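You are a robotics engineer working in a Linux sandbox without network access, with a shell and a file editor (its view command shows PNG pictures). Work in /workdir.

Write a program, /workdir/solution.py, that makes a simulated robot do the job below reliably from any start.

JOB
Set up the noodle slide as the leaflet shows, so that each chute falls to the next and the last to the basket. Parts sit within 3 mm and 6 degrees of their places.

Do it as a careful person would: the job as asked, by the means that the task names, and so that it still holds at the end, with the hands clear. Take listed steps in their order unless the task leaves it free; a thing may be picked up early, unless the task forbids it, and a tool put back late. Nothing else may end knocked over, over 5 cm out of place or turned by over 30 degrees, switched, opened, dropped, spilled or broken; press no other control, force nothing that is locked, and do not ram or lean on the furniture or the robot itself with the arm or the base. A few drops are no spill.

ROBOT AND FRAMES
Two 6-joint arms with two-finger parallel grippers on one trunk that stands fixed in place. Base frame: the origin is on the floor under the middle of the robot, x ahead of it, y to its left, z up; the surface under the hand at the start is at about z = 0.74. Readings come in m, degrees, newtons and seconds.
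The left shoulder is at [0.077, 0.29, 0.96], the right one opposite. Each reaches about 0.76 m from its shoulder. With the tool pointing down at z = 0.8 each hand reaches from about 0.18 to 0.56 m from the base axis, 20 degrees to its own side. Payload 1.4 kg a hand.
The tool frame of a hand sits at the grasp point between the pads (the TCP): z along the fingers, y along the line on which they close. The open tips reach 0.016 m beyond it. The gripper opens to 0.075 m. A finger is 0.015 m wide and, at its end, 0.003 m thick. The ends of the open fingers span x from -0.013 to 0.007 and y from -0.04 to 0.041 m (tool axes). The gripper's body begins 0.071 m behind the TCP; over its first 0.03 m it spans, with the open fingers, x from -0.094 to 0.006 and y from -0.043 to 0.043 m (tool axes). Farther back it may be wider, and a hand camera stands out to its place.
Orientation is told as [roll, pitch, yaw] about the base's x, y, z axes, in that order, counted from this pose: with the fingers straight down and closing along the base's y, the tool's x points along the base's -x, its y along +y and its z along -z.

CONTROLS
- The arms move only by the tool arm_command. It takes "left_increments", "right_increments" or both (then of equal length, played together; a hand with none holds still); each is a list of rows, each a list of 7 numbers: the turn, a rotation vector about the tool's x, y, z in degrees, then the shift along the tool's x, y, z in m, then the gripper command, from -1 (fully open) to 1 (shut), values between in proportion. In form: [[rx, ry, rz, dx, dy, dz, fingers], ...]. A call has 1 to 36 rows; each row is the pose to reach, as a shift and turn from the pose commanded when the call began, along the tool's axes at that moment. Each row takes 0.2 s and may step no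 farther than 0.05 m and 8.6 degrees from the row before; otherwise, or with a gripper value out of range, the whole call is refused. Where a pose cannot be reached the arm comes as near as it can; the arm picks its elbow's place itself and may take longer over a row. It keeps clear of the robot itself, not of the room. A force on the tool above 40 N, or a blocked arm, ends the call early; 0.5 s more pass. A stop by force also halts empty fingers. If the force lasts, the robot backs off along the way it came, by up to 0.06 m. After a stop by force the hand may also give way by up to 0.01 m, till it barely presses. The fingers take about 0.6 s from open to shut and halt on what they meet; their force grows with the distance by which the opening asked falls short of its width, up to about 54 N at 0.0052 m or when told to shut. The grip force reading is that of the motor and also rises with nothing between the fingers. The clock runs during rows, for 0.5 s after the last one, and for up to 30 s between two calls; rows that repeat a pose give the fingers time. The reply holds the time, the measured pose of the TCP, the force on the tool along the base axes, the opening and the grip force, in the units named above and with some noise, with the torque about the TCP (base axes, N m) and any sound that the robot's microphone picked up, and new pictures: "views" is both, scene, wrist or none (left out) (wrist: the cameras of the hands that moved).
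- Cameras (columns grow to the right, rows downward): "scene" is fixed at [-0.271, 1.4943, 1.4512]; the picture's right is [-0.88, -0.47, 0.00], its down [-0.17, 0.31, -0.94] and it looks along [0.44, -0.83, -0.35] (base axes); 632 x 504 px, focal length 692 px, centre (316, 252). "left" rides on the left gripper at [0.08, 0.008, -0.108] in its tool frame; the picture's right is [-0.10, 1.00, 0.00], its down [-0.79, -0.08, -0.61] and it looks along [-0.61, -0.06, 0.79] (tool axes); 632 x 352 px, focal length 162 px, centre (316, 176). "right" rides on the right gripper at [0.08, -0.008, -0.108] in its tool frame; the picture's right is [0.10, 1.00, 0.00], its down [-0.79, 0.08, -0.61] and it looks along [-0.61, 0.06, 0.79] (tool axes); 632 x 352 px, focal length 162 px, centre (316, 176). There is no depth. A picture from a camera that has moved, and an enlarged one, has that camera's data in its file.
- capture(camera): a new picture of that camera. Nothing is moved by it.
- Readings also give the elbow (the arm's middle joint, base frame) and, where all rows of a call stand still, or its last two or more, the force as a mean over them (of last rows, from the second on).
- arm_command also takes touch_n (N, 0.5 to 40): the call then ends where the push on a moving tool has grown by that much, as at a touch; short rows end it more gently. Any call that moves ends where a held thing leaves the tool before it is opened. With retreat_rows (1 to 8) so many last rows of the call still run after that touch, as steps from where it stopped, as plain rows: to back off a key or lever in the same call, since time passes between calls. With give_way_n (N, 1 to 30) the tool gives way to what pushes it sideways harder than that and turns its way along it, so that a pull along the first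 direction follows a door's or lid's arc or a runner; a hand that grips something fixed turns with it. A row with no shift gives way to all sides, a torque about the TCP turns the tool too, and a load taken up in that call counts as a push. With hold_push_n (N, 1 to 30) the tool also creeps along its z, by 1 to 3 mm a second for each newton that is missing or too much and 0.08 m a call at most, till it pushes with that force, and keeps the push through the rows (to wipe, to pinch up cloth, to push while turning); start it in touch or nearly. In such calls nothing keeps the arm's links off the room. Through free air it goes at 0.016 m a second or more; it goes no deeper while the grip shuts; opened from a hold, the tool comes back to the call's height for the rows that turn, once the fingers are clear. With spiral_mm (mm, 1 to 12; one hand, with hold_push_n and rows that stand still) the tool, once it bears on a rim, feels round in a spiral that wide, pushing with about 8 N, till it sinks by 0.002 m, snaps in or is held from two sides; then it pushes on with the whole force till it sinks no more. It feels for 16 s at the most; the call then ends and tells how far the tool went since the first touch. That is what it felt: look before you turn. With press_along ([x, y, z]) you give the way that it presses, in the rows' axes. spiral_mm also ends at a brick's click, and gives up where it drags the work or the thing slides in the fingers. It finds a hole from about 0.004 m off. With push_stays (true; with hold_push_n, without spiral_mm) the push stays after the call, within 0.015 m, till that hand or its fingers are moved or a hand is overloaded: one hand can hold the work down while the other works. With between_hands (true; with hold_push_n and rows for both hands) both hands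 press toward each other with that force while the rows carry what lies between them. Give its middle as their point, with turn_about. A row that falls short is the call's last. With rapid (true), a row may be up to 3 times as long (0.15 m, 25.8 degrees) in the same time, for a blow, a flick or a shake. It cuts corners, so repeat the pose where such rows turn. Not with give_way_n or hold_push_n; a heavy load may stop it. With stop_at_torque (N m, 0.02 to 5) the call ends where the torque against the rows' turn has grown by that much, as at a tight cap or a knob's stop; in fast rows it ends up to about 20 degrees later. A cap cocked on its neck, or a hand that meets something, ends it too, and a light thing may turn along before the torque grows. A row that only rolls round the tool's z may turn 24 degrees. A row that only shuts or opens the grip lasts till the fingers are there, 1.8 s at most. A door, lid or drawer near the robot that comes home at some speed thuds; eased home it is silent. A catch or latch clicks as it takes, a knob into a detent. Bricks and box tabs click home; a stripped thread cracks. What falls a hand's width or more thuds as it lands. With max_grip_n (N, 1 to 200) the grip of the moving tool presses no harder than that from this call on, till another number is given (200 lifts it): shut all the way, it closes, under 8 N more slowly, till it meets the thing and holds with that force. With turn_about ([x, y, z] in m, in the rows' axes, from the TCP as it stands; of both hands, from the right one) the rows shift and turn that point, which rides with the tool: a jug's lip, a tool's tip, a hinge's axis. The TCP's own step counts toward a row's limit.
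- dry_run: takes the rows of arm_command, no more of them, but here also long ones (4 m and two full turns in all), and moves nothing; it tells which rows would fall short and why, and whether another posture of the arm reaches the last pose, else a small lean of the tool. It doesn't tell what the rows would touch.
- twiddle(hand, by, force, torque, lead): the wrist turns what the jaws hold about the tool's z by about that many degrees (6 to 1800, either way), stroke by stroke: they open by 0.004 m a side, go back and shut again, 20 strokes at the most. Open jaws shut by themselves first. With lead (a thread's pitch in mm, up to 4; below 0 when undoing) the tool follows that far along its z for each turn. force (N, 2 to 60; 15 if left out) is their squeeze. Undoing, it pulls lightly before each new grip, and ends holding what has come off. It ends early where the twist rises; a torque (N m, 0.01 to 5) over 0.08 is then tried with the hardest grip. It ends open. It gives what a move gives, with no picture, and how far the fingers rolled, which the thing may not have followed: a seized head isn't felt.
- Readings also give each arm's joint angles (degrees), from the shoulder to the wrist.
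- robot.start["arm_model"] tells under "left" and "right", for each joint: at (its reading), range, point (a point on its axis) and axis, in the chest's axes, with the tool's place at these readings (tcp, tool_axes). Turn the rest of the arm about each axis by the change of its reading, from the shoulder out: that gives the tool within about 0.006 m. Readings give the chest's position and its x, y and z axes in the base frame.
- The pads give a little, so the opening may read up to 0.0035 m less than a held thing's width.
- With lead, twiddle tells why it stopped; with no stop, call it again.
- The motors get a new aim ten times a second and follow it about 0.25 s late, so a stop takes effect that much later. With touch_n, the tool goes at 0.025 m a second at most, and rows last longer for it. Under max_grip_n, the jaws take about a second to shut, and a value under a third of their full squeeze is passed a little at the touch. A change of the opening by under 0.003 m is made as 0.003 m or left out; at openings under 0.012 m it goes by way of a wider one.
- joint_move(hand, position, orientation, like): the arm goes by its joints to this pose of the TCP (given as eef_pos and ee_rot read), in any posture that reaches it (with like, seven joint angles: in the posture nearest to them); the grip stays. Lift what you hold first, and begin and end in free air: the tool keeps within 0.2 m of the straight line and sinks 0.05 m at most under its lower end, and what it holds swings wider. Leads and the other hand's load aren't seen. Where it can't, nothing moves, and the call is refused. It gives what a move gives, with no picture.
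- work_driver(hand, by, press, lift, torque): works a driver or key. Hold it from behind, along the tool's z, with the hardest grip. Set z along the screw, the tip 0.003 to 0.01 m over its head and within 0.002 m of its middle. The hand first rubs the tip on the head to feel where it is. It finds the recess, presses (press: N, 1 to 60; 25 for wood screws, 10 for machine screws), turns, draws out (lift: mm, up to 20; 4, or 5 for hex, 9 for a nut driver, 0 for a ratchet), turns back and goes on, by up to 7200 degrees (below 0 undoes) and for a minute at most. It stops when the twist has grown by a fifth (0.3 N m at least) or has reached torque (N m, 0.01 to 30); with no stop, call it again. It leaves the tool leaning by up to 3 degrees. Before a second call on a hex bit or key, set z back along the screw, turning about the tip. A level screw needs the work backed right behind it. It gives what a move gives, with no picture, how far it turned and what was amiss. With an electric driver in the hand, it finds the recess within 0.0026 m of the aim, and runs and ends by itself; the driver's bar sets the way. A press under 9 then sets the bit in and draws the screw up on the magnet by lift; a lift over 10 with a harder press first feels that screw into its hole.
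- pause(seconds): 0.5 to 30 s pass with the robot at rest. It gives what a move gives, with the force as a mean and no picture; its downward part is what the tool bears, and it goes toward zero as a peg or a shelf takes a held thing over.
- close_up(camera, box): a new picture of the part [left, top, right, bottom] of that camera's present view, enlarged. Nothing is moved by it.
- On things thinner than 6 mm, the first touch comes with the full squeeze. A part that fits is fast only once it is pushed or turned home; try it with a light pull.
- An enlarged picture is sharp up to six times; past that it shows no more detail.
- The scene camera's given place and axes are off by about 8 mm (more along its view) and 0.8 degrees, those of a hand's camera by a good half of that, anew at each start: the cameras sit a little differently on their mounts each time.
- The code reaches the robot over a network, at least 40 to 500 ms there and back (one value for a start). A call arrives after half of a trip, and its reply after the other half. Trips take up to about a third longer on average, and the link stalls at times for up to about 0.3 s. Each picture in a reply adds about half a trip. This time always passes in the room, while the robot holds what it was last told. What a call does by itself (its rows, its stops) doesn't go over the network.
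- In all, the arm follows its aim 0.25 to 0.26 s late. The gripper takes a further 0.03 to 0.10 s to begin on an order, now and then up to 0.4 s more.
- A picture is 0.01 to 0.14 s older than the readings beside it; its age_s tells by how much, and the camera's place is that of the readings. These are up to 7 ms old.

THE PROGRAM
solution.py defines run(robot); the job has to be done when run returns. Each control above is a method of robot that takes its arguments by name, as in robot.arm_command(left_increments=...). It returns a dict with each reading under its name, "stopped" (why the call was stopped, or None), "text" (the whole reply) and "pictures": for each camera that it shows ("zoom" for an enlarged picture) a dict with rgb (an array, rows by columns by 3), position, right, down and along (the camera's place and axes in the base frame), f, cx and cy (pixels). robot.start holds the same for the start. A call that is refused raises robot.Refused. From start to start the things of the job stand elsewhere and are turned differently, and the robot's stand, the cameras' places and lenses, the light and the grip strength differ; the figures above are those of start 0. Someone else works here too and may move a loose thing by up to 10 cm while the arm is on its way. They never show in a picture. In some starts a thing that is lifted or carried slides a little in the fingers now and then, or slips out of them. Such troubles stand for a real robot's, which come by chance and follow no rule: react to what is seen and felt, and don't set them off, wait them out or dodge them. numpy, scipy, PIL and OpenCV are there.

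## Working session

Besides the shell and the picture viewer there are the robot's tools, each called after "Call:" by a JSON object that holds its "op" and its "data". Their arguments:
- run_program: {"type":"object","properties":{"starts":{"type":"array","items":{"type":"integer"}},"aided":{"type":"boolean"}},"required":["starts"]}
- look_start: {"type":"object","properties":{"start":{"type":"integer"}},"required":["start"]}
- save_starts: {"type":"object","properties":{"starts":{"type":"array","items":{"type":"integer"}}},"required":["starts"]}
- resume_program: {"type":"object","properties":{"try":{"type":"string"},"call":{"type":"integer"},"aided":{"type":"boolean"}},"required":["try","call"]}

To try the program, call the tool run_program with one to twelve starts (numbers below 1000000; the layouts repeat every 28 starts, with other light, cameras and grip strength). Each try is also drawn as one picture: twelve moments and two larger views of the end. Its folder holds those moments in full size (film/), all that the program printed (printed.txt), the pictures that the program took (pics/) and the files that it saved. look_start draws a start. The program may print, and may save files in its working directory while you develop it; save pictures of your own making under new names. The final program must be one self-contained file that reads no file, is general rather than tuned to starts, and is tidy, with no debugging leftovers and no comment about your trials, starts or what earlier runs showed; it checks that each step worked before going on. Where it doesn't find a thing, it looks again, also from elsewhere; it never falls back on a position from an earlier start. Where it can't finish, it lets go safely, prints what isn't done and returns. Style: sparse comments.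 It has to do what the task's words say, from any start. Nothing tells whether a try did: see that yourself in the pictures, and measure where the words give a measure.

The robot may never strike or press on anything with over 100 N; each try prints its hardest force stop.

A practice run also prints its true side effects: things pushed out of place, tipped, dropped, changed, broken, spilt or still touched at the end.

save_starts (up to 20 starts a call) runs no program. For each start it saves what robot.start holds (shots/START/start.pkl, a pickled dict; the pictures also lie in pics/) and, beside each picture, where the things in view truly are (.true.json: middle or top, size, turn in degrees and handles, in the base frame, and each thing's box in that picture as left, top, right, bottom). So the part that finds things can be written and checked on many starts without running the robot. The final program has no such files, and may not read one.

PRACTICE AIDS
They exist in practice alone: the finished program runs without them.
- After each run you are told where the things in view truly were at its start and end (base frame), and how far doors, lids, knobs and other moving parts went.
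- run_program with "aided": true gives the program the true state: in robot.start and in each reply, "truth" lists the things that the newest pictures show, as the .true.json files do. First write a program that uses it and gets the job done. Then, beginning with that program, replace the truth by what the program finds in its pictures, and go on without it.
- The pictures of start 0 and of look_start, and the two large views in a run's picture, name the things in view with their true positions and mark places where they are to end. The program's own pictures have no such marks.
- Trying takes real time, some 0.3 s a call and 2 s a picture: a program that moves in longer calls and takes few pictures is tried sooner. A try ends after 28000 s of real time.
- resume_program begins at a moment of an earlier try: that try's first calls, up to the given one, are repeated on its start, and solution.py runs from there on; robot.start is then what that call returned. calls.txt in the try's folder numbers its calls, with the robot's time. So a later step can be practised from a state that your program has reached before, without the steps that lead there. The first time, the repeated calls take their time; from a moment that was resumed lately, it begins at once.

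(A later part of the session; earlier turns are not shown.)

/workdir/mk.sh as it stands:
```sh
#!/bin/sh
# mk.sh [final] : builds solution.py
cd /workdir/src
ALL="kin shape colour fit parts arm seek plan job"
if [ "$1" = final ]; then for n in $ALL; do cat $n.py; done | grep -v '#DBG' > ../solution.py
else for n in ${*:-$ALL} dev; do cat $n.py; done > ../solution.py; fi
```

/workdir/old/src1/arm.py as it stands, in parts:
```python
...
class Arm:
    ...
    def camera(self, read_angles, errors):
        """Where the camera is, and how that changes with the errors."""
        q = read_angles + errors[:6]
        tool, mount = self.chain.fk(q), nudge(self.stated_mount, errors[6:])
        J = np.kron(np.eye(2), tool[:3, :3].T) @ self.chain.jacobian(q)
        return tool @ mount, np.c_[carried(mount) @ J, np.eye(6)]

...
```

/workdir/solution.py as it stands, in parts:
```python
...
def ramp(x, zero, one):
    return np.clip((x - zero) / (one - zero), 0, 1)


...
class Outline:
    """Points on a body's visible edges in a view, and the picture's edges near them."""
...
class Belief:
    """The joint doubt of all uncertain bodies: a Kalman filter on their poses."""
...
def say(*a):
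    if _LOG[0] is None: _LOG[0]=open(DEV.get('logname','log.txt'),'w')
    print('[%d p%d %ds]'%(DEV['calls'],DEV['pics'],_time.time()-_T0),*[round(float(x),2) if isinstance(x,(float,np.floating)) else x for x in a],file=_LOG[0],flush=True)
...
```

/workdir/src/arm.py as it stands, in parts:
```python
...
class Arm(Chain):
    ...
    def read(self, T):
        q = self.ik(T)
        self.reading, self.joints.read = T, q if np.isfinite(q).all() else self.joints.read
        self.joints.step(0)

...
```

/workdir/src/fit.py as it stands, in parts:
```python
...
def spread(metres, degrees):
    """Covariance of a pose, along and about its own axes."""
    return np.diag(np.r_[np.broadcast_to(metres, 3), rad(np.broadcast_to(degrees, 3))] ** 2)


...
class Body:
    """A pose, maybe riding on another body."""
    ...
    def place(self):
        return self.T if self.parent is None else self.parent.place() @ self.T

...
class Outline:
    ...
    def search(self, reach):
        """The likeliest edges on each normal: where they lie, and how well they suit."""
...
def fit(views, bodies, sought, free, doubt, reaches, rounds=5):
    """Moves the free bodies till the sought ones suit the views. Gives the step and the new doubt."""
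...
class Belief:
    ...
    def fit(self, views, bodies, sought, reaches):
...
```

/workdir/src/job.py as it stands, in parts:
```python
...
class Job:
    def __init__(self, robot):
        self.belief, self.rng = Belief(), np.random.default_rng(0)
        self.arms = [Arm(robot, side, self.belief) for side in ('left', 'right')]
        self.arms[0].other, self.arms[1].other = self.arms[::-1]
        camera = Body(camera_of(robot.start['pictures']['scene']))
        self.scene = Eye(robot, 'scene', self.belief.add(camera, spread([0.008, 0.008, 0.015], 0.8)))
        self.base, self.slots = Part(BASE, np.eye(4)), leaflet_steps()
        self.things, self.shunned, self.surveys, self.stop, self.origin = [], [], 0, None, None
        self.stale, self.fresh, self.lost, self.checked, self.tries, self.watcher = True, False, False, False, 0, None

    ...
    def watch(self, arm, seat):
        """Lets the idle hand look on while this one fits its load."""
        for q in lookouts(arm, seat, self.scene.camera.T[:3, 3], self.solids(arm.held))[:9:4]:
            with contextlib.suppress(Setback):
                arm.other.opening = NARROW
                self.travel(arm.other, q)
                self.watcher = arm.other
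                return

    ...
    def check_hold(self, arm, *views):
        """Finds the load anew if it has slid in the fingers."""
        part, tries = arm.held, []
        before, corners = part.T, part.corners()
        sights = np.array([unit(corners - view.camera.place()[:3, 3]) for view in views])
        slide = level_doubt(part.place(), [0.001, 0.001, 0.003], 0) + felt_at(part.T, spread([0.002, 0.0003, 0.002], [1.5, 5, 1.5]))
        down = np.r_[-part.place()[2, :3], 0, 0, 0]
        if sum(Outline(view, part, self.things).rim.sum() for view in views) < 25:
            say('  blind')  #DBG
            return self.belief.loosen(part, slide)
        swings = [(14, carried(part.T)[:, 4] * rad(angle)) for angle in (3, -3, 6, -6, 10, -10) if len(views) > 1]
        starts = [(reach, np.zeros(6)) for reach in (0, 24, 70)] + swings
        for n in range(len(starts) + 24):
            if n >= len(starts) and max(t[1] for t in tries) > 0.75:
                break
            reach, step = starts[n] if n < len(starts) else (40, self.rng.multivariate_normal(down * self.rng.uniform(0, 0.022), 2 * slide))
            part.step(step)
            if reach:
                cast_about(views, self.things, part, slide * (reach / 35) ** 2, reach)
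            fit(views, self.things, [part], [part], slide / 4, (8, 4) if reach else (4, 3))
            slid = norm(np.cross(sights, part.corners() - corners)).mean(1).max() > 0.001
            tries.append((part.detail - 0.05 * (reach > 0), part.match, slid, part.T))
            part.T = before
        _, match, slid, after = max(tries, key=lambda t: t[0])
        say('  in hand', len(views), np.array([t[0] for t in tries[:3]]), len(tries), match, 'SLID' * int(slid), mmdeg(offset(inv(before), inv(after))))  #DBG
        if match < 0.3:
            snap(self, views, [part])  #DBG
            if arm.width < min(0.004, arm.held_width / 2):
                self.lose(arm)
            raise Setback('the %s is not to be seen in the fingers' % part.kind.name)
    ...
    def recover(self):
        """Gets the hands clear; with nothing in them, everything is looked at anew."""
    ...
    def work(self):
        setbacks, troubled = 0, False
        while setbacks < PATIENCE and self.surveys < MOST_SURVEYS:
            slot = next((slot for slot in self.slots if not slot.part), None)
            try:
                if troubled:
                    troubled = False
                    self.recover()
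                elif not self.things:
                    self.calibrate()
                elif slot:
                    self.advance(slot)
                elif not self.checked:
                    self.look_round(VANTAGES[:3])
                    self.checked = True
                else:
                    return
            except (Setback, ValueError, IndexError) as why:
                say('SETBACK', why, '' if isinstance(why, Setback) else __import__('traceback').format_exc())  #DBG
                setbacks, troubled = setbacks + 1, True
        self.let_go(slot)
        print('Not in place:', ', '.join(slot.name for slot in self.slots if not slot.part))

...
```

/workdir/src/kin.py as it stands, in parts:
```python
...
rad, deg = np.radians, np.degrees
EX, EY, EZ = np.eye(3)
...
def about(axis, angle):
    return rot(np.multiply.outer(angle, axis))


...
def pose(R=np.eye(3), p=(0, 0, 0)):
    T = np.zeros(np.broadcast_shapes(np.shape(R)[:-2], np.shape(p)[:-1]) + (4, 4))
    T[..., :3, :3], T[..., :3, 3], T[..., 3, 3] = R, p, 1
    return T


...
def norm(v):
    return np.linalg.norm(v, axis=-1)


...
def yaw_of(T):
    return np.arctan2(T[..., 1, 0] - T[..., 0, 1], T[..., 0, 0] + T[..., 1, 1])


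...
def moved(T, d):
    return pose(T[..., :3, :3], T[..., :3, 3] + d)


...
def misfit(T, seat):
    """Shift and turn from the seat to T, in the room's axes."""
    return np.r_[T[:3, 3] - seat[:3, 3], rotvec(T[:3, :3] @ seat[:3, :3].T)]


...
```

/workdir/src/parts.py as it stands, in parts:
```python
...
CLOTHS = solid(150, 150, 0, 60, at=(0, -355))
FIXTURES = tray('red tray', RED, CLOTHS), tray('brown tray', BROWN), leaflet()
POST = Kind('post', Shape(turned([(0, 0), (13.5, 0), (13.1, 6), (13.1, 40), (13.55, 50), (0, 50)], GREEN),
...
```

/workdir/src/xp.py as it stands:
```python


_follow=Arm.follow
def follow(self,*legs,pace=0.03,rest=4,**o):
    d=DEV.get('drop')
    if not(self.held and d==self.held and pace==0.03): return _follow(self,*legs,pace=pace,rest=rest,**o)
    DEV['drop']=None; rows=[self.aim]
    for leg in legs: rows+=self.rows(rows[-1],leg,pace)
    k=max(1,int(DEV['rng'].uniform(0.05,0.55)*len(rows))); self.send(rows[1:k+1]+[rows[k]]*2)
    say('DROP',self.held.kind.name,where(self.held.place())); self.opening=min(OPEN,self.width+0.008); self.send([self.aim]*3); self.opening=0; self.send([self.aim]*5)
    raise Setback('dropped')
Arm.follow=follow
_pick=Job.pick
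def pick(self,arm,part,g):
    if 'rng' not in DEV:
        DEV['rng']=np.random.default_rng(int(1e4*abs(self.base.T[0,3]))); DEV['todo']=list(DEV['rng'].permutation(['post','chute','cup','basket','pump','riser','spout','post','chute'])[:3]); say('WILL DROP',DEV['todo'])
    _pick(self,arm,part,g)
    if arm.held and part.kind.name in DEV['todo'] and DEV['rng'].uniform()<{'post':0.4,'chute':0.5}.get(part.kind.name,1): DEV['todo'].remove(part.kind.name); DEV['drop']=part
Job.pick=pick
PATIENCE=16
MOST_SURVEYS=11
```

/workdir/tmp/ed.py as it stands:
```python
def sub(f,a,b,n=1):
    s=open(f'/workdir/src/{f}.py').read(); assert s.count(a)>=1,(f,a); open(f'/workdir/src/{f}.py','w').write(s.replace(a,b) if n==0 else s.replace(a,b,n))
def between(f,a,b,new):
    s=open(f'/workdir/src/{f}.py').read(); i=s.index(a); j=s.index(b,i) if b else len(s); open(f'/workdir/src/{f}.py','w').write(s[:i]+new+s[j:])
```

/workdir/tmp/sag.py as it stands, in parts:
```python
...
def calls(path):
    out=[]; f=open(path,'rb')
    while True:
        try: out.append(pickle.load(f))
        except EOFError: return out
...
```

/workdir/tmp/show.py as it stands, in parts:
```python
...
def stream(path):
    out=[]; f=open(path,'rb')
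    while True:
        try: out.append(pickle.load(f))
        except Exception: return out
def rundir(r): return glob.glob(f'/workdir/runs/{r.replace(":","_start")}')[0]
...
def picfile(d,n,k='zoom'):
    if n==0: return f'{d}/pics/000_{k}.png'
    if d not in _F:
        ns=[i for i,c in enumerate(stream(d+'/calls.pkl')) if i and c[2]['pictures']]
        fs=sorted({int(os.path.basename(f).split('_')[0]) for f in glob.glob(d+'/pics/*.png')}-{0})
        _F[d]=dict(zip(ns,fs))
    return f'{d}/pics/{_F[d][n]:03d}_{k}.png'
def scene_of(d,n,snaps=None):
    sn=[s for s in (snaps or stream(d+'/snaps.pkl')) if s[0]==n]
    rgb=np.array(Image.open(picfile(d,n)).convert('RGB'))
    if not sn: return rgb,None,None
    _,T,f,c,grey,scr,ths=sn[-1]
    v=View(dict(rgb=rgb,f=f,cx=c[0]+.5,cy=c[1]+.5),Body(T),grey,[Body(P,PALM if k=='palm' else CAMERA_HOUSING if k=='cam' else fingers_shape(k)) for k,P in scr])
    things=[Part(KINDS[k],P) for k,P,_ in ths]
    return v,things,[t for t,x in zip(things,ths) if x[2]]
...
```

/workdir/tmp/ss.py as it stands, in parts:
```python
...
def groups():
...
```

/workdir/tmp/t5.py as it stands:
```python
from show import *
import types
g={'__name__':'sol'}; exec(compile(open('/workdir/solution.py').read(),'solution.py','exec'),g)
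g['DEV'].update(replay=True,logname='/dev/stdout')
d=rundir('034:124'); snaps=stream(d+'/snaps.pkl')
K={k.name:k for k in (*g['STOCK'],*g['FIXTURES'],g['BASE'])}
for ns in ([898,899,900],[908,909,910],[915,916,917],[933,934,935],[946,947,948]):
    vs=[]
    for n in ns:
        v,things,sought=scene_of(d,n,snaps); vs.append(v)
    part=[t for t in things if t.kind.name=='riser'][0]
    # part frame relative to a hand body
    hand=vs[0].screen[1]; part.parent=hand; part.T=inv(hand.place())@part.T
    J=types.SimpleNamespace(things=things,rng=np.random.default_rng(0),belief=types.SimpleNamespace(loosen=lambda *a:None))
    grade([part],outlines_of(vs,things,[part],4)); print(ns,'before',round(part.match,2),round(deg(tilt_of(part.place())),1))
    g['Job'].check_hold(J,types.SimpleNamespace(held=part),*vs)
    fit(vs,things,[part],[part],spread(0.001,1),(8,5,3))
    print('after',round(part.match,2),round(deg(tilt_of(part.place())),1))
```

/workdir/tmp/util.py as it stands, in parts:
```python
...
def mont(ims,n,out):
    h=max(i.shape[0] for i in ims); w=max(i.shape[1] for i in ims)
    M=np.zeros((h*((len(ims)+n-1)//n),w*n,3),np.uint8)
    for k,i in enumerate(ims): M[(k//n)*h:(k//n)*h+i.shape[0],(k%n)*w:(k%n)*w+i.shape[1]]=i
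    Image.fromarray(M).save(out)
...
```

```bash
cd /workdir/tmp; cat > t6.py <<'EOF'
from show import *
np.set_printoptions(precision=1,suppress=True,linewidth=200)
d=rundir('035:143'); c=stream(d+'/calls.pkl'); sn=stream(d+'/snaps.pkl')
v0,things,_=scene_of(d,796,sn)
print([(t.kind.name,(1000*t.place()[:3,3]).round(),round(deg(yaw_of(t.place())))) for t in things if t.kind.name in('chute','base','brown tray')])
T=c[796][2]['truth']; ts=[t for v in (T.values() if isinstance(T,dict) else [T]) for t in (v['things'] if isinstance(v,dict) else v)]
print([(t['name'],t['centre'],t['yaw'],t.get('box')) for t in ts])
ims=[]
for n in 793,794,796:
    ims.append(np.array(Image.open(picfile(d,n)).convert('RGB')))
    print(n,picfile(d,n),open(picfile(d,n).replace('.png','.json')).read().replace('\n','').replace('  ','')[:400])
mont(ims,2,'a.png')
EOF
python3 t6.py
```

```text
[('base', array([508., -16., 740.]), -85), ('brown tray', array([526., 324., 740.]), 2), ('chute', array([416., 260., 728.]), -88), ('chute', array([611., 262., 747.]), -89), ('chute', array([436.,  13., 813.]), -85)]
[('noodle slide base', [0.516, -0.022, 0.757], -87.0, None), ('post piece', [0.439, -0.23, 0.776], -90.0, None), ('bamboo chute', [0.468, 0.251, 0.77], -89.0, None), ('post piece', [0.601, -0.017, 0.793], 93.0, None), ('post piece', [0.601, -0.017, 0.843], -87.0, None), ('bamboo chute', [0.444, 0.009, 0.837], -87.0, None), ('post piece', [0.535, 0.074, 0.793], -177.0, None), ('post piece', [0.535, 0.074, 0.843], -87.0, None), ('post piece', [0.444, 0.008, 0.793], 93.0, None), ('bamboo chute', [0.616, 0.255, 0.77], -89.0, None), ('dipping cup', [0.526, -0.063, 0.779], -63.0, None), ('dipping cup', [0.53, -0.134, 0.779], -38.0, None), ('noodle basket', [0.451, -0.116, 0.765], -86.0, None), ('spring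 onion dish', [0.522, 0.005, 0.766], -142.0, None), ('water pump', [0.608, -0.137, 0.771], -86.0, None), ('riser pipe', [0.592, -0.425, 0.848], -90.0, None)]
793 /workdir/runs/035_start143/pics/856_zoom.png {"position": [0.4896, 0.268, 0.9596], "right": [0.1548, 0.9878, 0.0188], "down": [0.5374, -0.1001, 0.8373], "along": [0.829, -0.1196, -0.5464], "f": 410.4, "cx": 302.1, "cy": 334.3, "age_s": 0.04}
794 /workdir/runs/035_start143/pics/857_zoom.png {"position": [0.4913, 0.2678, 0.9638], "right": [0.1553, 0.9877, 0.0192], "down": [0.5301, -0.0996, 0.8421], "along": [0.8336, -0.1206, -0.5391], "f": 212.1, "cx": 353.9, "cy": 230.3, "age_s": 0.045}
796 /workdir/runs/035_start143/pics/859_zoom.png {"position": [0.3642, 0.2659, 0.9861], "right": [0.1978, 0.9802, -0.0025], "down": [0.7278, -0.1452, 0.6702], "along": [0.6566, -0.1345, -0.7421], "f": 457.2, "cx": 304.7, "cy": 286.0, "age_s": 0.027}
```

View /workdir/tmp/a.png

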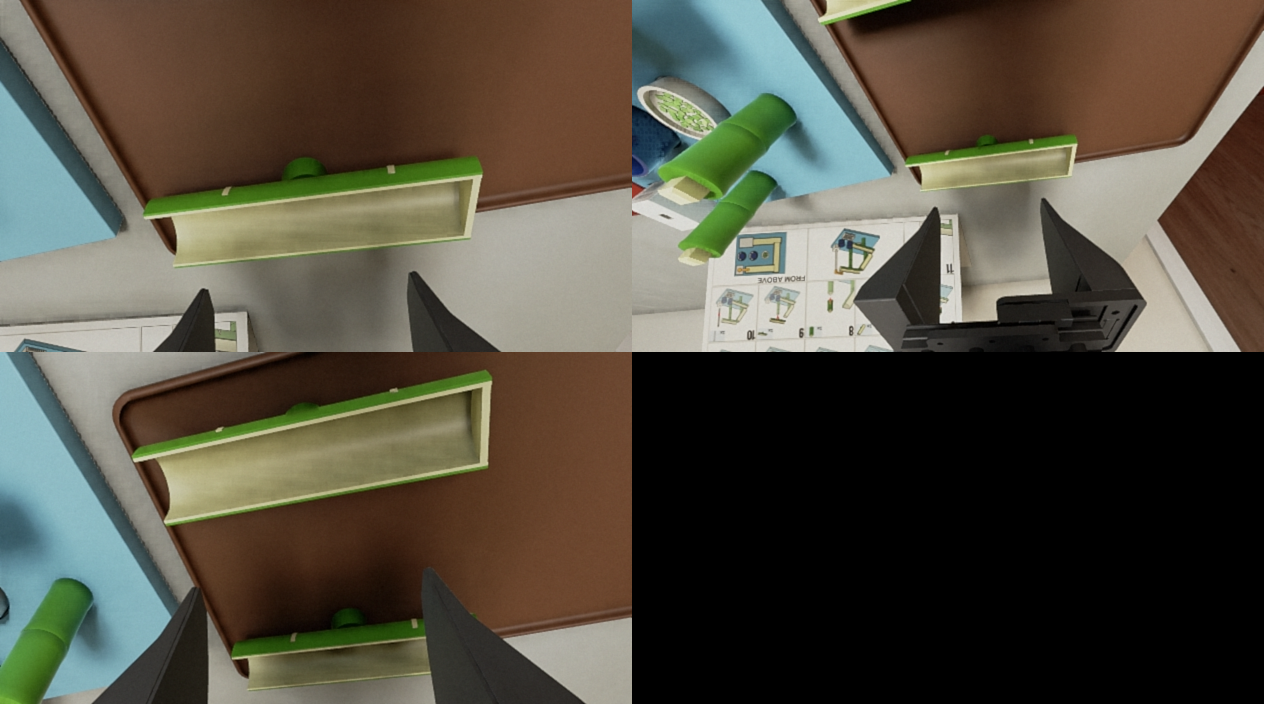

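```bash
cd /workdir/tmp; cat > t6.py <<'EOF'
from show import *
np.set_printoptions(precision=1,suppress=True,linewidth=200)
d=rundir('035:143'); sn=stream(d+'/snaps.pkl')
_,things,_=scene_of(d,min(s[0] for s in sn if s[0] and s[0]>826),sn)
print([(t.kind.name,(1000*t.place()[:3,3]).round(),round(deg(yaw_of(t.place())))) for t in things if t.kind.name in('chute','base','brown tray')])
sought=[t for t in things if t.kind.name in('chute','base','brown tray','post')]
for n in 793,796:
    v,_,_=scene_of(d,n,sn); T0=v.camera.T.copy(); v.screen=[Body(inv(T0)@b.T,b.shape,v.camera) for b in v.screen[:2]]; best=[]
    for a in (0,3,6,9,12):
      for x in (0,0.02,0.04):
        v.camera.T=moved(T0,x*EX)@pose(about(EX,rad(-a)))
        fit([v],things,sought,[v.camera],spread(0.02,4),(50,24,10,4))
        best.append((sum(t.match*t.seen for t in sought)/sum(t.seen for t in sought),misfit(v.camera.T,T0)*[1e3,1e3,1e3,57.3,57.3,57.3]))
    best.sort(key=lambda b:-b[0]); print(n,best[:2])
EOF
python3 t6.py
```

```text
[('base', array([507., -15., 740.]), -86), ('chute', array([435.,  15., 812.]), -86), ('brown tray', array([525., 325., 739.]), 3), ('chute', array([455., 257., 746.]), -88), ('chute', array([606., 262., 744.]), -88)]
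793 [(np.float64(0.7740916271721959), array([ 5.6, 13.1, -2.9, -2.1,  2.2, -1.6])), (np.float64(0.7735849056603774), array([ 5.7, 12.9, -2.8, -2. ,  2.3, -1.6]))]
796 [(np.float64(0.7504835589941973), array([10.3, -6.9, 11.6,  0.7, -5.9,  0.8])), (np.float64(0.7495145631067961), array([10.3, -6.9, 11.6,  0.7, -5.9,  0.8]))]
```

```bash
cd /workdir; python3 - <<'EOF'
import re,glob,numpy as np
for d in sorted(glob.glob('runs/035_*')+glob.glob('runs/032_*')+glob.glob('runs/027_*')):
    E=[];big=[];side=None
    for l in open(d+'/log.txt'):
        m=re.search(r' go (left|right) .*\((.*)\)',l)
        if m: side=m[1][0]+' '+m[2]
        m=re.search(r'^\[(\d+).* (inspect|close) (\S+) .*ERR\((\S+) (\S+) (\S+) ',l)
        if m and float(m[3])>0.6:
            e=np.array([float(x) for x in m.groups()[3:]]); E.append(np.linalg.norm(e))
            if E[-1]>9: big.append((m[1],m[2][0],side,e.astype(int).tolist()))
    if E: print(d[5:],len(E),np.percentile(E,[50,90]).round(1),big[:3])
EOF
```

```text
027_start10 30 [3.5 5.4] []
027_start12 34 [3.5 6.7] [('251', 'i', 'l 419 425 880 y0 t180', [-9, 0, 1])]
027_start2 32 [3.  4.2] []
027_start6 32 [4.2 6.1] []
027_start7 37 [3.6 6.2] []
027_start8 34 [4.1 8.5] [('391', 'i', 'l 434 -171 880 y-52 t147', [-3, -5, 7]), ('394', 'c', 'l 420 -162 823 y-46 t142', [-3, -4, 9]), ('472', 'c', 'l 423 -208 812 y-60 t128', [2, -3, 9])]
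032_start56 32 [2.4 4.2] []
032_start57 31 [4.1 6.8] []
032_start59 34 [5.  6.3] []
032_start60 32 [4.5 6.4] []
032_start61 30 [3.5 4.9] []
032_start65 31 [3.5 7.3] []
032_start67 32 [2.7 5.3] []
032_start69 35 [5.5 8.8] [('358', 'i', 'r 412 -351 880 y0 t180', [-8, -3, 3]), ('523', 'i', 'r 515 -384 880 y-10 t150', [-8, -5, 1]), ('817', 'i', 'r 565 -423 1021 y-14 t150', [-6, -7, 1])]
035_start140 32 [3.3 5.9] []
035_start141 34 [3.3 6.9] []
035_start142 36 [2.4 4.1] []
035_start143 37 [4.9 7.8] [('793', 'i', 'l 584 264 880 y-4 t165', [11, -1, 2]), ('796', 'i', 'l 436 259 880 y173 t180', [-34, 5, -17])]
035_start144 32 [5.1 8. ] [('896', 'i', 'r 574 -377 1021 y-9 t150', [-8, -6, 1])]
035_start147 32 [3.7 8.7] [('246', 'i', 'l 362 377 880 y0 t180', [-9, -1, 0]), ('632', 'c', 'l 462 263 817 y-113 t131', [-9, 3, -3])]
035_start148 32 [5.  6.8] [('434', 'i', 'l 401 -181 880 y-55 t150', [0, -7, 7]), ('437', 'c', 'l 424 -208 813 y-60 t128', [0, -4, 9])]
035_start149 30 [4.2 8.1] []
035_start150 32 [3.4 5.2] []
035_start151 33 [3.2 5. ] []
```

```bash
cd /workdir/tmp; cat > e1.py <<'EOF'
from ed import *
sub('job',"""        if sum(Outline(view, part, self.things).rim.sum() for view in views) < 25:""","""        visible = sum(Outline(view, part, self.things).rim.sum() for view in views)
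        if visible < 25:""")
sub('job',"""        for n in range(len(starts) + 24):""","""        for n in range(len(starts) + 24 * (len(views) == 1)):""")
sub('job',"""            tries.append((part.detail - 0.05 * (reach > 0), part.match, slid, part.T))""","""            tries.append((part.detail * ramp(part.seen / visible, 0, 0.6) - 0.05 * (reach > 0), part.match, slid, part.T))""")
sub('job',"""        self.belief, self.rng = Belief(), np.random.default_rng(0)
""","""        self.belief, self.rng = Belief(), np.random.default_rng(0)
        self.mishaps = Setback, robot.Refused, ValueError, IndexError
""")
sub('job',"except (Setback, ValueError, IndexError) as why:\n                say('SETBACK', why, '' if isinstance(why, Setback) else __import__('traceback').format_exc())  #DBG",
"except self.mishaps:\n                say('SETBACK', __import__('sys').exception(), '' if isinstance(__import__('sys').exception(), Setback) else __import__('traceback').format_exc())  #DBG")
sub('job',"""            with contextlib.suppress(Setback):
                self.recover()""","""            with contextlib.suppress(*self.mishaps):
                self.recover()""")
sub('xp',"DEV['todo']=list(DEV['rng'].permutation(['post','chute','cup','basket','pump','riser','spout','post','chute'])[:3])","DEV['todo']=['pump']+[str(k) for k in DEV['rng'].permutation(['post','chute','cup','basket','post','chute'])[:1]]")
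EOF
python3 e1.py; cd ..; ./mk.sh; cat src/xp.py >> solution.py; cd tmp; python3 t5.py 2>&1 | cut -c1-150 | tail -10; cd ..; sed -n '/    def work(self)/,$p' src/job.py
```

```text
[898, 899, 900] before 0.58 3.7
after 0.83 2.2
[908, 909, 910] before 0.61 2.1
after 0.88 6.9
[915, 916, 917] before 0.62 1.6
after 0.84 5.3
[933, 934, 935] before 0.64 0.1
after 0.84 7.3
[946, 947, 948] before 0.64 0.9
after 0.8 6.5
    def work(self):
        setbacks, troubled = 0, False
        while setbacks < PATIENCE and self.surveys < MOST_SURVEYS:
            slot = next((slot for slot in self.slots if not slot.part), None)
            try:
                if troubled:
                    troubled = False
                    self.recover()
                elif not self.things:
                    self.calibrate()
                elif slot:
                    self.advance(slot)
                elif not self.checked:
                    self.look_round(VANTAGES[:3])
                    self.checked = True
                else:
                    return
            except self.mishaps:
                say('SETBACK', __import__('sys').exception(), '' if isinstance(__import__('sys').exception(), Setback) else __import__('traceback').format_exc())  #DBG
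                setbacks, troubled = setbacks + 1, True
        self.let_go(slot)
        print('Not in place:', ', '.join(slot.name for slot in self.slots if not slot.part))

    def let_go(self, slot):
        for arm in sorted(self.arms, key=lambda arm: not arm.held) * 3:
            with contextlib.suppress(*self.mishaps):
                self.recover()
                if arm.held:
                    self.put(arm, slot, aside=True)
                self.dismiss()
                self.travel(arm, arm.parking)


def run(robot):
    Job(robot).work()
```

Call:
{"op": "run_program", "data": {"starts": [170,173,174,175,176,178,180,181], "aided": true}}

```text
start 170: the program ran to its end; ended at 2521 s after 1133 calls; force stops 0; side effects: none; picture: runs/036_start170/film.png
truly, at the start (base frame, m): noodle slide base middle [0.494, 0.001, 0.757], turned -172.0 degrees; post piece middle [0.439, -0.23, 0.776], turned -90.0 degrees; bamboo chute middle [0.443, 0.256, 0.77], turned -90.0 degrees; post piece middle [0.508, -0.405, 0.776], turned -175.0 degrees; post piece middle [0.439, -0.29, 0.776], turned -90.0 degrees; bamboo chute middle [0.517, 0.256, 0.77], turned -90.0 degrees; post piece middle [0.614, -0.353, 0.776], turned -91.0 degrees; post piece middle [0.439, -0.35, 0.776], turned -90.0 degrees; post piece middle [0.503, -0.35, 0.776], turned -90.0 degrees; bamboo chute middle [0.591, 0.256, 0.77], turned -90.0 degrees; dipping cup middle [0.445, -0.42, 0.77], turned -90.0 degrees; dipping cup middle [0.507, -0.482, 0.77], turned -90.0 degrees; noodle basket middle [0.532, 0.423, 0.764], turned -90.0 degrees; spring onion dish middle [0.447, 0.423, 0.757], turned -90.0 degrees; water pump middle [0.554, -0.243, 0.77], turned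 93.0 degrees; riser pipe middle [0.592, -0.425, 0.848], turned -90.0 degrees
truly, at the end (base frame, m): noodle slide base middle [0.495, 0.002, 0.757], turned -172.0 degrees; post piece middle [0.52, 0.076, 0.793], turned 9.0 degrees; bamboo chute middle [0.593, -0.01, 0.887], turned 98.0 degrees; post piece middle [0.592, -0.01, 0.843], turned -172.0 degrees; post piece middle [0.592, -0.01, 0.793], turned -82.0 degrees; bamboo chute middle [0.521, 0.076, 0.837], turned -170.0 degrees; post piece middle [0.507, -0.082, 0.843], turned -82.0 degrees; post piece middle [0.507, -0.083, 0.893], turned 98.0 degrees; post piece middle [0.507, -0.082, 0.793], turned 8.0 degrees; bamboo chute middle [0.507, -0.083, 0.937], turned 8.0 degrees; dipping cup middle [0.455, -0.013, 0.779], turned -52.0 degrees; dipping cup middle [0.386, -0.021, 0.779], turned -69.0 degrees; noodle basket middle [0.396, 0.058, 0.765], turned 8.0 degrees; spring onion dish middle [0.525, -0.002, 0.766], turned -120.0 degrees; water pump middle [0.388, -0.098, 0.771], turned -172.0 degrees; riser pipe middle [0.389, -0.098, 0.886], turned 8.0 degrees

start 173: the program ran to its end; ended at 1762 s after 806 calls; force stops 0; side effects: none; picture: runs/036_start173/film.png
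truly, at the start (base frame, m): noodle slide base middle [0.494, 0.039, 0.757], turned -90.0 degrees; post piece middle [0.439, -0.18, 0.776], turned -90.0 degrees; bamboo chute middle [0.443, 0.306, 0.77], turned -90.0 degrees; post piece middle [0.529, -0.19, 0.776], turned -177.0 degrees; post piece middle [0.439, -0.24, 0.776], turned -90.0 degrees; bamboo chute middle [0.517, 0.306, 0.77], turned -90.0 degrees; post piece middle [0.493, -0.246, 0.776], turned -169.0 degrees; post piece middle [0.439, -0.3, 0.776], turned -90.0 degrees; post piece middle [0.503, -0.3, 0.776], turned -90.0 degrees; bamboo chute middle [0.596, 0.378, 0.77], turned 92.0 degrees; dipping cup middle [0.445, -0.37, 0.77], turned -90.0 degrees; dipping cup middle [0.507, -0.432, 0.77], turned -90.0 degrees; noodle basket middle [0.532, 0.473, 0.764], turned -90.0 degrees; spring onion dish middle [0.447, 0.473, 0.757], turned -90.0 degrees; water pump middle [0.594, -0.208, 0.77], turned -76.0 degrees; riser pipe middle [0.592, -0.375, 0.848], turned -90.0 degrees
truly, at the end (base frame, m): noodle slide base middle [0.494, 0.039, 0.757], turned -90.0 degrees; post piece middle [0.519, 0.135, 0.793], turned -91.0 degrees; bamboo chute middle [0.52, 0.134, 0.887], turned 179.0 degrees; post piece middle [0.58, 0.04, 0.893], turned 179.0 degrees; post piece middle [0.424, 0.074, 0.793], turned -90.0 degrees; bamboo chute middle [0.424, 0.075, 0.837], turned -90.0 degrees; post piece middle [0.58, 0.04, 0.843], turned 180.0 degrees; post piece middle [0.58, 0.04, 0.793], turned -90.0 degrees; post piece middle [0.519, 0.134, 0.843], turned -91.0 degrees; bamboo chute middle [0.58, 0.039, 0.937], turned 89.0 degrees; dipping cup middle [0.502, -0.001, 0.779], turned -64.0 degrees; dipping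 cup middle [0.502, -0.072, 0.779], turned -51.0 degrees; noodle basket middle [0.426, -0.051, 0.765], turned 90.0 degrees; spring onion dish middle [0.502, 0.067, 0.766], turned -25.0 degrees; water pump middle [0.581, -0.08, 0.771], turned -90.0 degrees; riser pipe middle [0.581, -0.078, 0.886], turned 0.0 degrees

start 174: the program ran to its end; ended at 2718 s after 1264 calls; force stops 0; side effects: none; picture: runs/036_start174/film.png
truly, at the start (base frame, m): noodle slide base middle [0.491, -0.07, 0.757], turned -91.0 degrees; post piece middle [0.389, -0.28, 0.776], turned -90.0 degrees; bamboo chute middle [0.39, 0.203, 0.77], turned -88.0 degrees; post piece middle [0.466, -0.34, 0.776], turned 26.0 degrees; post piece middle [0.389, -0.34, 0.776], turned -90.0 degrees; bamboo chute middle [0.464, 0.205, 0.77], turned -88.0 degrees; post piece middle [0.455, -0.448, 0.776], turned -77.0 degrees; post piece middle [0.389, -0.4, 0.776], turned -90.0 degrees; post piece middle [0.537, -0.399, 0.776], turned 115.0 degrees; bamboo chute middle [0.649, 0.291, 0.766], turned -159.0 degrees; dipping cup middle [0.395, -0.47, 0.77], turned -90.0 degrees; dipping cup middle [0.457, -0.532, 0.77], turned -90.0 degrees; noodle basket middle [0.474, 0.373, 0.764], turned -88.0 degrees; spring onion dish middle [0.389, 0.37, 0.757], turned -88.0 degrees; water pump middle [0.548, -0.331, 0.77], turned -155.0 degrees; riser pipe middle [0.542, -0.475, 0.848], turned -90.0 degrees
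truly, at the end (base frame, m): noodle slide base middle [0.492, -0.07, 0.757], turned -91.0 degrees; post piece middle [0.519, 0.025, 0.843], turned -1.0 degrees; bamboo chute middle [0.422, -0.033, 0.837], turned -91.0 degrees; post piece middle [0.577, -0.072, 0.793], turned -1.0 degrees; post piece middle [0.577, -0.072, 0.893], turned -91.0 degrees; bamboo chute middle [0.577, -0.072, 0.937], turned 89.0 degrees; post piece middle [0.577, -0.072, 0.843], turned -91.0 degrees; post piece middle [0.422, -0.034, 0.793], turned -91.0 degrees; post piece middle [0.518, 0.024, 0.793], turned -91.0 degrees; bamboo chute middle [0.519, 0.025, 0.887], turned 179.0 degrees; dipping cup middle [0.499, -0.111, 0.779], turned -68.0 degrees; dipping cup middle [0.498, -0.181, 0.779], turned -65.0 degrees; noodle basket middle [0.42, -0.16, 0.765], turned 89.0 degrees; spring onion dish middle [0.5, -0.043, 0.766], turned -147.0 degrees; water pump middle [0.575, -0.192, 0.771], turned -91.0 degrees; riser pipe middle [0.576, -0.191, 0.886], turned -1.0 degrees

start 175: the program ran to its end; ended at 3184 s after 1364 calls; force stops 0; side effects: slide post on the floor; picture: runs/036_start175/film.png
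truly, at the start (base frame, m): noodle slide base middle [0.433, -0.079, 0.757], turned 176.0 degrees; post piece middle [0.384, -0.272, 0.776], turned -92.0 degrees; bamboo chute middle [0.393, 0.206, 0.77], turned -90.0 degrees; post piece middle [0.597, -0.262, 0.771], turned 77.0 degrees; post piece middle [0.382, -0.332, 0.776], turned -92.0 degrees; bamboo chute middle [0.467, 0.206, 0.77], turned -90.0 degrees; post piece middle [0.446, -0.334, 0.776], turned -92.0 degrees; post piece middle [0.38, -0.392, 0.776], turned -92.0 degrees; post piece middle [0.476, -0.454, 0.776], turned 16.0 degrees; bamboo chute middle [0.651, 0.288, 0.765], turned 72.0 degrees; dipping cup middle [0.384, -0.462, 0.77], turned -92.0 degrees; dipping cup middle [0.475, -0.522, 0.77], turned -20.0 degrees; noodle basket middle [0.482, 0.373, 0.764], turned -90.0 degrees; spring onion dish middle [0.397, 0.373, 0.757], turned -90.0 degrees; water pump middle [0.528, -0.287, 0.77], turned -92.0 degrees; riser pipe middle [0.531, -0.472, 0.848], turned -92.0 degrees
truly, at the end (base frame, m): noodle slide base middle [0.434, -0.078, 0.757], turned 176.0 degrees; post piece middle [0.474, -0.011, 0.793], turned -94.0 degrees; bamboo chute middle [0.475, -0.011, 0.837], turned 176.0 degrees; post piece middle [0.527, -0.11, 0.843], turned 86.0 degrees; post piece middle [0.427, -0.163, 0.793], turned -94.0 degrees; bamboo chute middle [0.527, -0.111, 0.887], turned 86.0 degrees; post piece middle [-0.304, -0.255, 0.014], turned -103.0 degrees; post piece middle [0.527, -0.111, 0.793], turned -94.0 degrees; post piece middle [0.427, -0.163, 0.843], turned 86.0 degrees; bamboo chute middle [0.47, 0.327, 0.77], turned -137.0 degrees; dipping cup middle [0.322, -0.077, 0.779], turned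 -73.0 degrees; dipping cup middle [0.392, -0.084, 0.779], turned 133.0 degrees; noodle basket middle [0.35, -0.003, 0.765], turned 175.0 degrees; spring onion dish middle [0.461, -0.088, 0.766], turned -134.0 degrees; water pump middle [0.308, -0.154, 0.771], turned 175.0 degrees; riser pipe middle [0.531, -0.472, 0.848], turned -92.0 degrees
Not in place: post, highest chute, riser, spout

start 176: the program ran to its end; ended at 1706 s after 814 calls; force stops 0; side effects: none; picture: runs/036_start176/film.png
truly, at the start (base frame, m): noodle slide base middle [0.51, 0.075, 0.757], turned -91.0 degrees; post piece middle [0.439, -0.13, 0.776], turned -90.0 degrees; bamboo chute middle [0.446, 0.357, 0.77], turned -93.0 degrees; post piece middle [0.503, -0.13, 0.776], turned -90.0 degrees; post piece middle [0.439, -0.19, 0.776], turned -90.0 degrees; bamboo chute middle [0.52, 0.352, 0.77], turned -93.0 degrees; post piece middle [0.503, -0.19, 0.776], turned -90.0 degrees; post piece middle [0.439, -0.25, 0.776], turned -90.0 degrees; post piece middle [0.496, -0.237, 0.776], turned -46.0 degrees; bamboo chute middle [0.619, 0.439, 0.77], turned -82.0 degrees; dipping cup middle [0.445, -0.32, 0.77], turned -90.0 degrees; dipping cup middle [0.515, -0.335, 0.77], turned 92.0 degrees; noodle basket middle [0.545, 0.518, 0.764], turned -93.0 degrees; spring onion dish middle [0.46, 0.523, 0.757], turned -93.0 degrees; water pump middle [0.563, -0.135, 0.77], turned 147.0 degrees; riser pipe middle [0.592, -0.325, 0.848], turned -90.0 degrees
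truly, at the end (base frame, m): noodle slide base middle [0.51, 0.075, 0.757], turned -91.0 degrees; post piece middle [0.537, 0.169, 0.793], turned -2.0 degrees; bamboo chute middle [0.538, 0.169, 0.887], turned 177.0 degrees; post piece middle [0.441, 0.111, 0.793], turned -91.0 degrees; post piece middle [0.595, 0.072, 0.793], turned -91.0 degrees; bamboo chute middle [0.441, 0.112, 0.837], turned -91.0 degrees; post piece middle [0.596, 0.073, 0.893], turned -91.0 degrees; post piece middle [0.538, 0.169, 0.843], turned -93.0 degrees; post piece middle [0.595, 0.073, 0.843], turned -1.0 degrees; bamboo chute middle [0.596, 0.072, 0.937], turned 89.0 degrees; dipping cup middle [0.516, 0.032, 0.779], turned -66.0 degrees; dipping cup middle [0.515, -0.036, 0.779], turned 167.0 degrees; noodle basket middle [0.439, -0.015, 0.765], turned 88.0 degrees; spring onion dish middle [0.519, 0.103, 0.766], turned -155.0 degrees; water pump middle [0.592, -0.048, 0.771], turned 88.0 degrees; riser pipe middle [0.593, -0.047, 0.886], turned -2.0 degrees

start 178: the program ran to its end; ended at 3128 s after 1306 calls; force stops 0; side effects: none; picture: runs/036_start178/film.png
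truly, at the start (base frame, m): noodle slide base middle [0.528, 0.023, 0.757], turned -90.0 degrees; post piece middle [0.439, -0.18, 0.776], turned -90.0 degrees; bamboo chute middle [0.43, 0.303, 0.77], turned -94.0 degrees; post piece middle [0.52, -0.227, 0.776], turned -145.0 degrees; post piece middle [0.439, -0.24, 0.776], turned -90.0 degrees; bamboo chute middle [0.504, 0.299, 0.77], turned -94.0 degrees; post piece middle [0.648, -0.193, 0.771], turned 11.0 degrees; post piece middle [0.439, -0.3, 0.776], turned -90.0 degrees; post piece middle [0.544, -0.282, 0.776], turned -157.0 degrees; bamboo chute middle [0.655, 0.344, 0.766], turned -143.0 degrees; dipping cup middle [0.445, -0.37, 0.77], turned -90.0 degrees; dipping cup middle [0.507, -0.432, 0.77], turned -90.0 degrees; noodle basket middle [0.529, 0.465, 0.764], turned -94.0 degrees; spring onion dish middle [0.444, 0.47, 0.757], turned -94.0 degrees; water pump middle [0.583, -0.19, 0.77], turned -90.0 degrees; riser pipe middle [0.592, -0.375, 0.848], turned -90.0 degrees
truly, at the end (base frame, m): noodle slide base middle [0.529, 0.023, 0.757], turned -90.0 degrees; post piece middle [0.554, 0.118, 0.793], turned -90.0 degrees; bamboo chute middle [0.554, 0.118, 0.887], turned 179.0 degrees; post piece middle [0.614, 0.023, 0.793], turned -90.0 degrees; post piece middle [0.459, 0.058, 0.793], turned -90.0 degrees; bamboo chute middle [0.459, 0.059, 0.837], turned -89.0 degrees; post piece middle [0.614, 0.023, 0.843], turned 0.0 degrees; post piece middle [0.615, 0.023, 0.893], turned 0.0 degrees; post piece middle [0.554, 0.118, 0.843], turned 179.0 degrees; bamboo chute middle [0.615, 0.023, 0.937], turned 90.0 degrees; dipping cup middle [0.538, -0.018, 0.779], turned -70.0 degrees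; dipping cup middle [0.539, -0.089, 0.779], turned -46.0 degrees; noodle basket middle [0.461, -0.068, 0.765], turned 90.0 degrees; spring onion dish middle [0.537, 0.05, 0.766], turned -144.0 degrees; water pump middle [0.615, -0.097, 0.771], turned -89.0 degrees; riser pipe middle [0.615, -0.096, 0.886], turned 1.0 degrees

start 180: the program ran to its end; ended at 2152 s after 996 calls; force stops 0; side effects: none; picture: runs/036_start180/film.png
truly, at the start (base frame, m): noodle slide base middle [0.524, -0.023, 0.757], turned -90.0 degrees; post piece middle [0.44, -0.229, 0.776], turned -90.0 degrees; bamboo chute middle [0.443, 0.256, 0.77], turned -90.0 degrees; post piece middle [0.614, -0.33, 0.776], turned -10.0 degrees; post piece middle [0.44, -0.289, 0.776], turned -90.0 degrees; bamboo chute middle [0.517, 0.256, 0.77], turned -90.0 degrees; post piece middle [0.53, -0.275, 0.776], turned -170.0 degrees; post piece middle [0.44, -0.349, 0.776], turned -90.0 degrees; post piece middle [0.549, -0.369, 0.776], turned 38.0 degrees; bamboo chute middle [0.591, 0.256, 0.77], turned -90.0 degrees; dipping cup middle [0.445, -0.419, 0.77], turned -90.0 degrees; dipping cup middle [0.507, -0.481, 0.77], turned -90.0 degrees; noodle basket middle [0.532, 0.423, 0.764], turned -90.0 degrees; spring onion dish middle [0.447, 0.423, 0.757], turned -90.0 degrees; water pump middle [0.607, -0.239, 0.77], turned -180.0 degrees; riser pipe middle [0.592, -0.424, 0.848], turned -90.0 degrees
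truly, at the end (base frame, m): noodle slide base middle [0.525, -0.023, 0.757], turned -90.0 degrees; post piece middle [0.455, 0.011, 0.793], turned 1.0 degrees; bamboo chute middle [0.611, -0.023, 0.937], turned 90.0 degrees; post piece middle [0.549, 0.072, 0.843], turned 0.0 degrees; post piece middle [0.549, 0.072, 0.793], turned -90.0 degrees; bamboo chute middle [0.455, 0.011, 0.837], turned -89.0 degrees; post piece middle [0.61, -0.022, 0.843], turned -180.0 degrees; post piece middle [0.61, -0.022, 0.893], turned -90.0 degrees; post piece middle [0.61, -0.023, 0.793], turned 90.0 degrees; bamboo chute middle [0.55, 0.071, 0.887], turned 180.0 degrees; dipping cup middle [0.535, -0.065, 0.779], turned -70.0 degrees; dipping cup middle [0.535, -0.135, 0.779], turned -55.0 degrees; noodle basket middle [0.456, -0.115, 0.765], turned 90.0 degrees; spring onion dish middle [0.533, 0.004, 0.766], turned -148.0 degrees; water pump middle [0.612, -0.142, 0.771], turned 91.0 degrees; riser pipe middle [0.612, -0.142, 0.886], turned 1.0 degrees

start 181: the program ran to its end; ended at 2229 s after 1001 calls; force stops 0; side effects: none; picture: runs/036_start181/film.png
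truly, at the start (base frame, m): noodle slide base middle [0.505, -0.014, 0.757], turned -90.0 degrees; post piece middle [0.439, -0.23, 0.776], turned -90.0 degrees; bamboo chute middle [0.443, 0.256, 0.77], turned -90.0 degrees; post piece middle [0.582, -0.487, 0.776], turned -49.0 degrees; post piece middle [0.439, -0.29, 0.776], turned -90.0 degrees; bamboo chute middle [0.517, 0.256, 0.77], turned -90.0 degrees; post piece middle [0.491, -0.36, 0.776], turned 37.0 degrees; post piece middle [0.439, -0.35, 0.776], turned -90.0 degrees; post piece middle [0.542, -0.384, 0.776], turned 142.0 degrees; bamboo chute middle [0.684, 0.348, 0.758], turned -58.0 degrees; dipping cup middle [0.445, -0.42, 0.77], turned -90.0 degrees; dipping cup middle [0.507, -0.482, 0.77], turned -90.0 degrees; noodle basket middle [0.532, 0.423, 0.764], turned -90.0 degrees; spring onion dish middle [0.447, 0.423, 0.757], turned -90.0 degrees; water pump middle [0.523, -0.232, 0.77], turned 13.0 degrees; riser pipe middle [0.592, -0.425, 0.848], turned -90.0 degrees
truly, at the end (base frame, m): noodle slide base middle [0.506, -0.014, 0.757], turned -90.0 degrees; post piece middle [0.435, 0.021, 0.793], turned 2.0 degrees; bamboo chute middle [0.436, 0.021, 0.837], turned -88.0 degrees; post piece middle [0.591, -0.012, 0.893], turned 0.0 degrees; post piece middle [0.53, 0.082, 0.793], turned 1.0 degrees; bamboo chute middle [0.53, 0.081, 0.887], turned -178.0 degrees; post piece middle [0.53, 0.082, 0.843], turned 92.0 degrees; post piece middle [0.591, -0.013, 0.793], turned -90.0 degrees; post piece middle [0.591, -0.012, 0.843], turned -180.0 degrees; bamboo chute middle [0.591, -0.013, 0.937], turned 91.0 degrees; dipping cup middle [0.513, -0.055, 0.779], turned -53.0 degrees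; dipping cup middle [0.516, -0.126, 0.779], turned -2.0 degrees; noodle basket middle [0.437, -0.106, 0.765], turned 90.0 degrees; spring onion dish middle [0.514, 0.014, 0.766], turned -144.0 degrees; water pump middle [0.592, -0.133, 0.771], turned -90.0 degrees; riser pipe middle [0.592, -0.133, 0.886], turned 0.0 degrees
```

```bash
cd /workdir && ./sm 036 | head -80 && cat mk.sh
```

```text
== 170 [1133 p441 1955s] 70 dropped ;228 pump does not go in ;292 basket is not in the fingers ;503 dropped ;
== 173 [806 p359 1245s] 69 dropped ;
== 174 [1264 p502 2087s] 69 dropped ;149 basket is not seen clearly ;442 dropped ;553 place of the chute is not where it was ;927 chute does not go in ;1007 place is out of reach ;
== 175 [1363 p523 3189s] 71 dropped ;453 dropped ;685 post does not go in ;888 chute does not go in ;990 chute does not go in ;1056 post is not where it was ;1106 post is not where it was ;1136 no post within reach ;1186 post is not where it was ;1216 no post within reach ;1246 no post within reach ;1276 no post within reach ;1328 post is not where it was ;
== 176 [814 p363 1399s] 69 dropped ;
== 178 [1306 p474 2162s] 69 dropped ;222 pump does not go in ;639 dropped ;998 post does not go in ;
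== 180 [996 p409 1734s] 69 dropped ;446 dropped ;
== 181 [1001 p420 1977s] 69 dropped ;508 dropped ;852 spout has been moved ;
#!/bin/sh
# mk.sh [final] : builds solution.py
cd /workdir/src
ALL="kin shape colour fit parts arm seek plan job"
if [ "$1" = final ]; then for n in $ALL; do cat $n.py; done | grep -v '#DBG' > ../solution.py
else for n in ${*:-$ALL} dev; do cat $n.py; done > ../solution.py; fi
```

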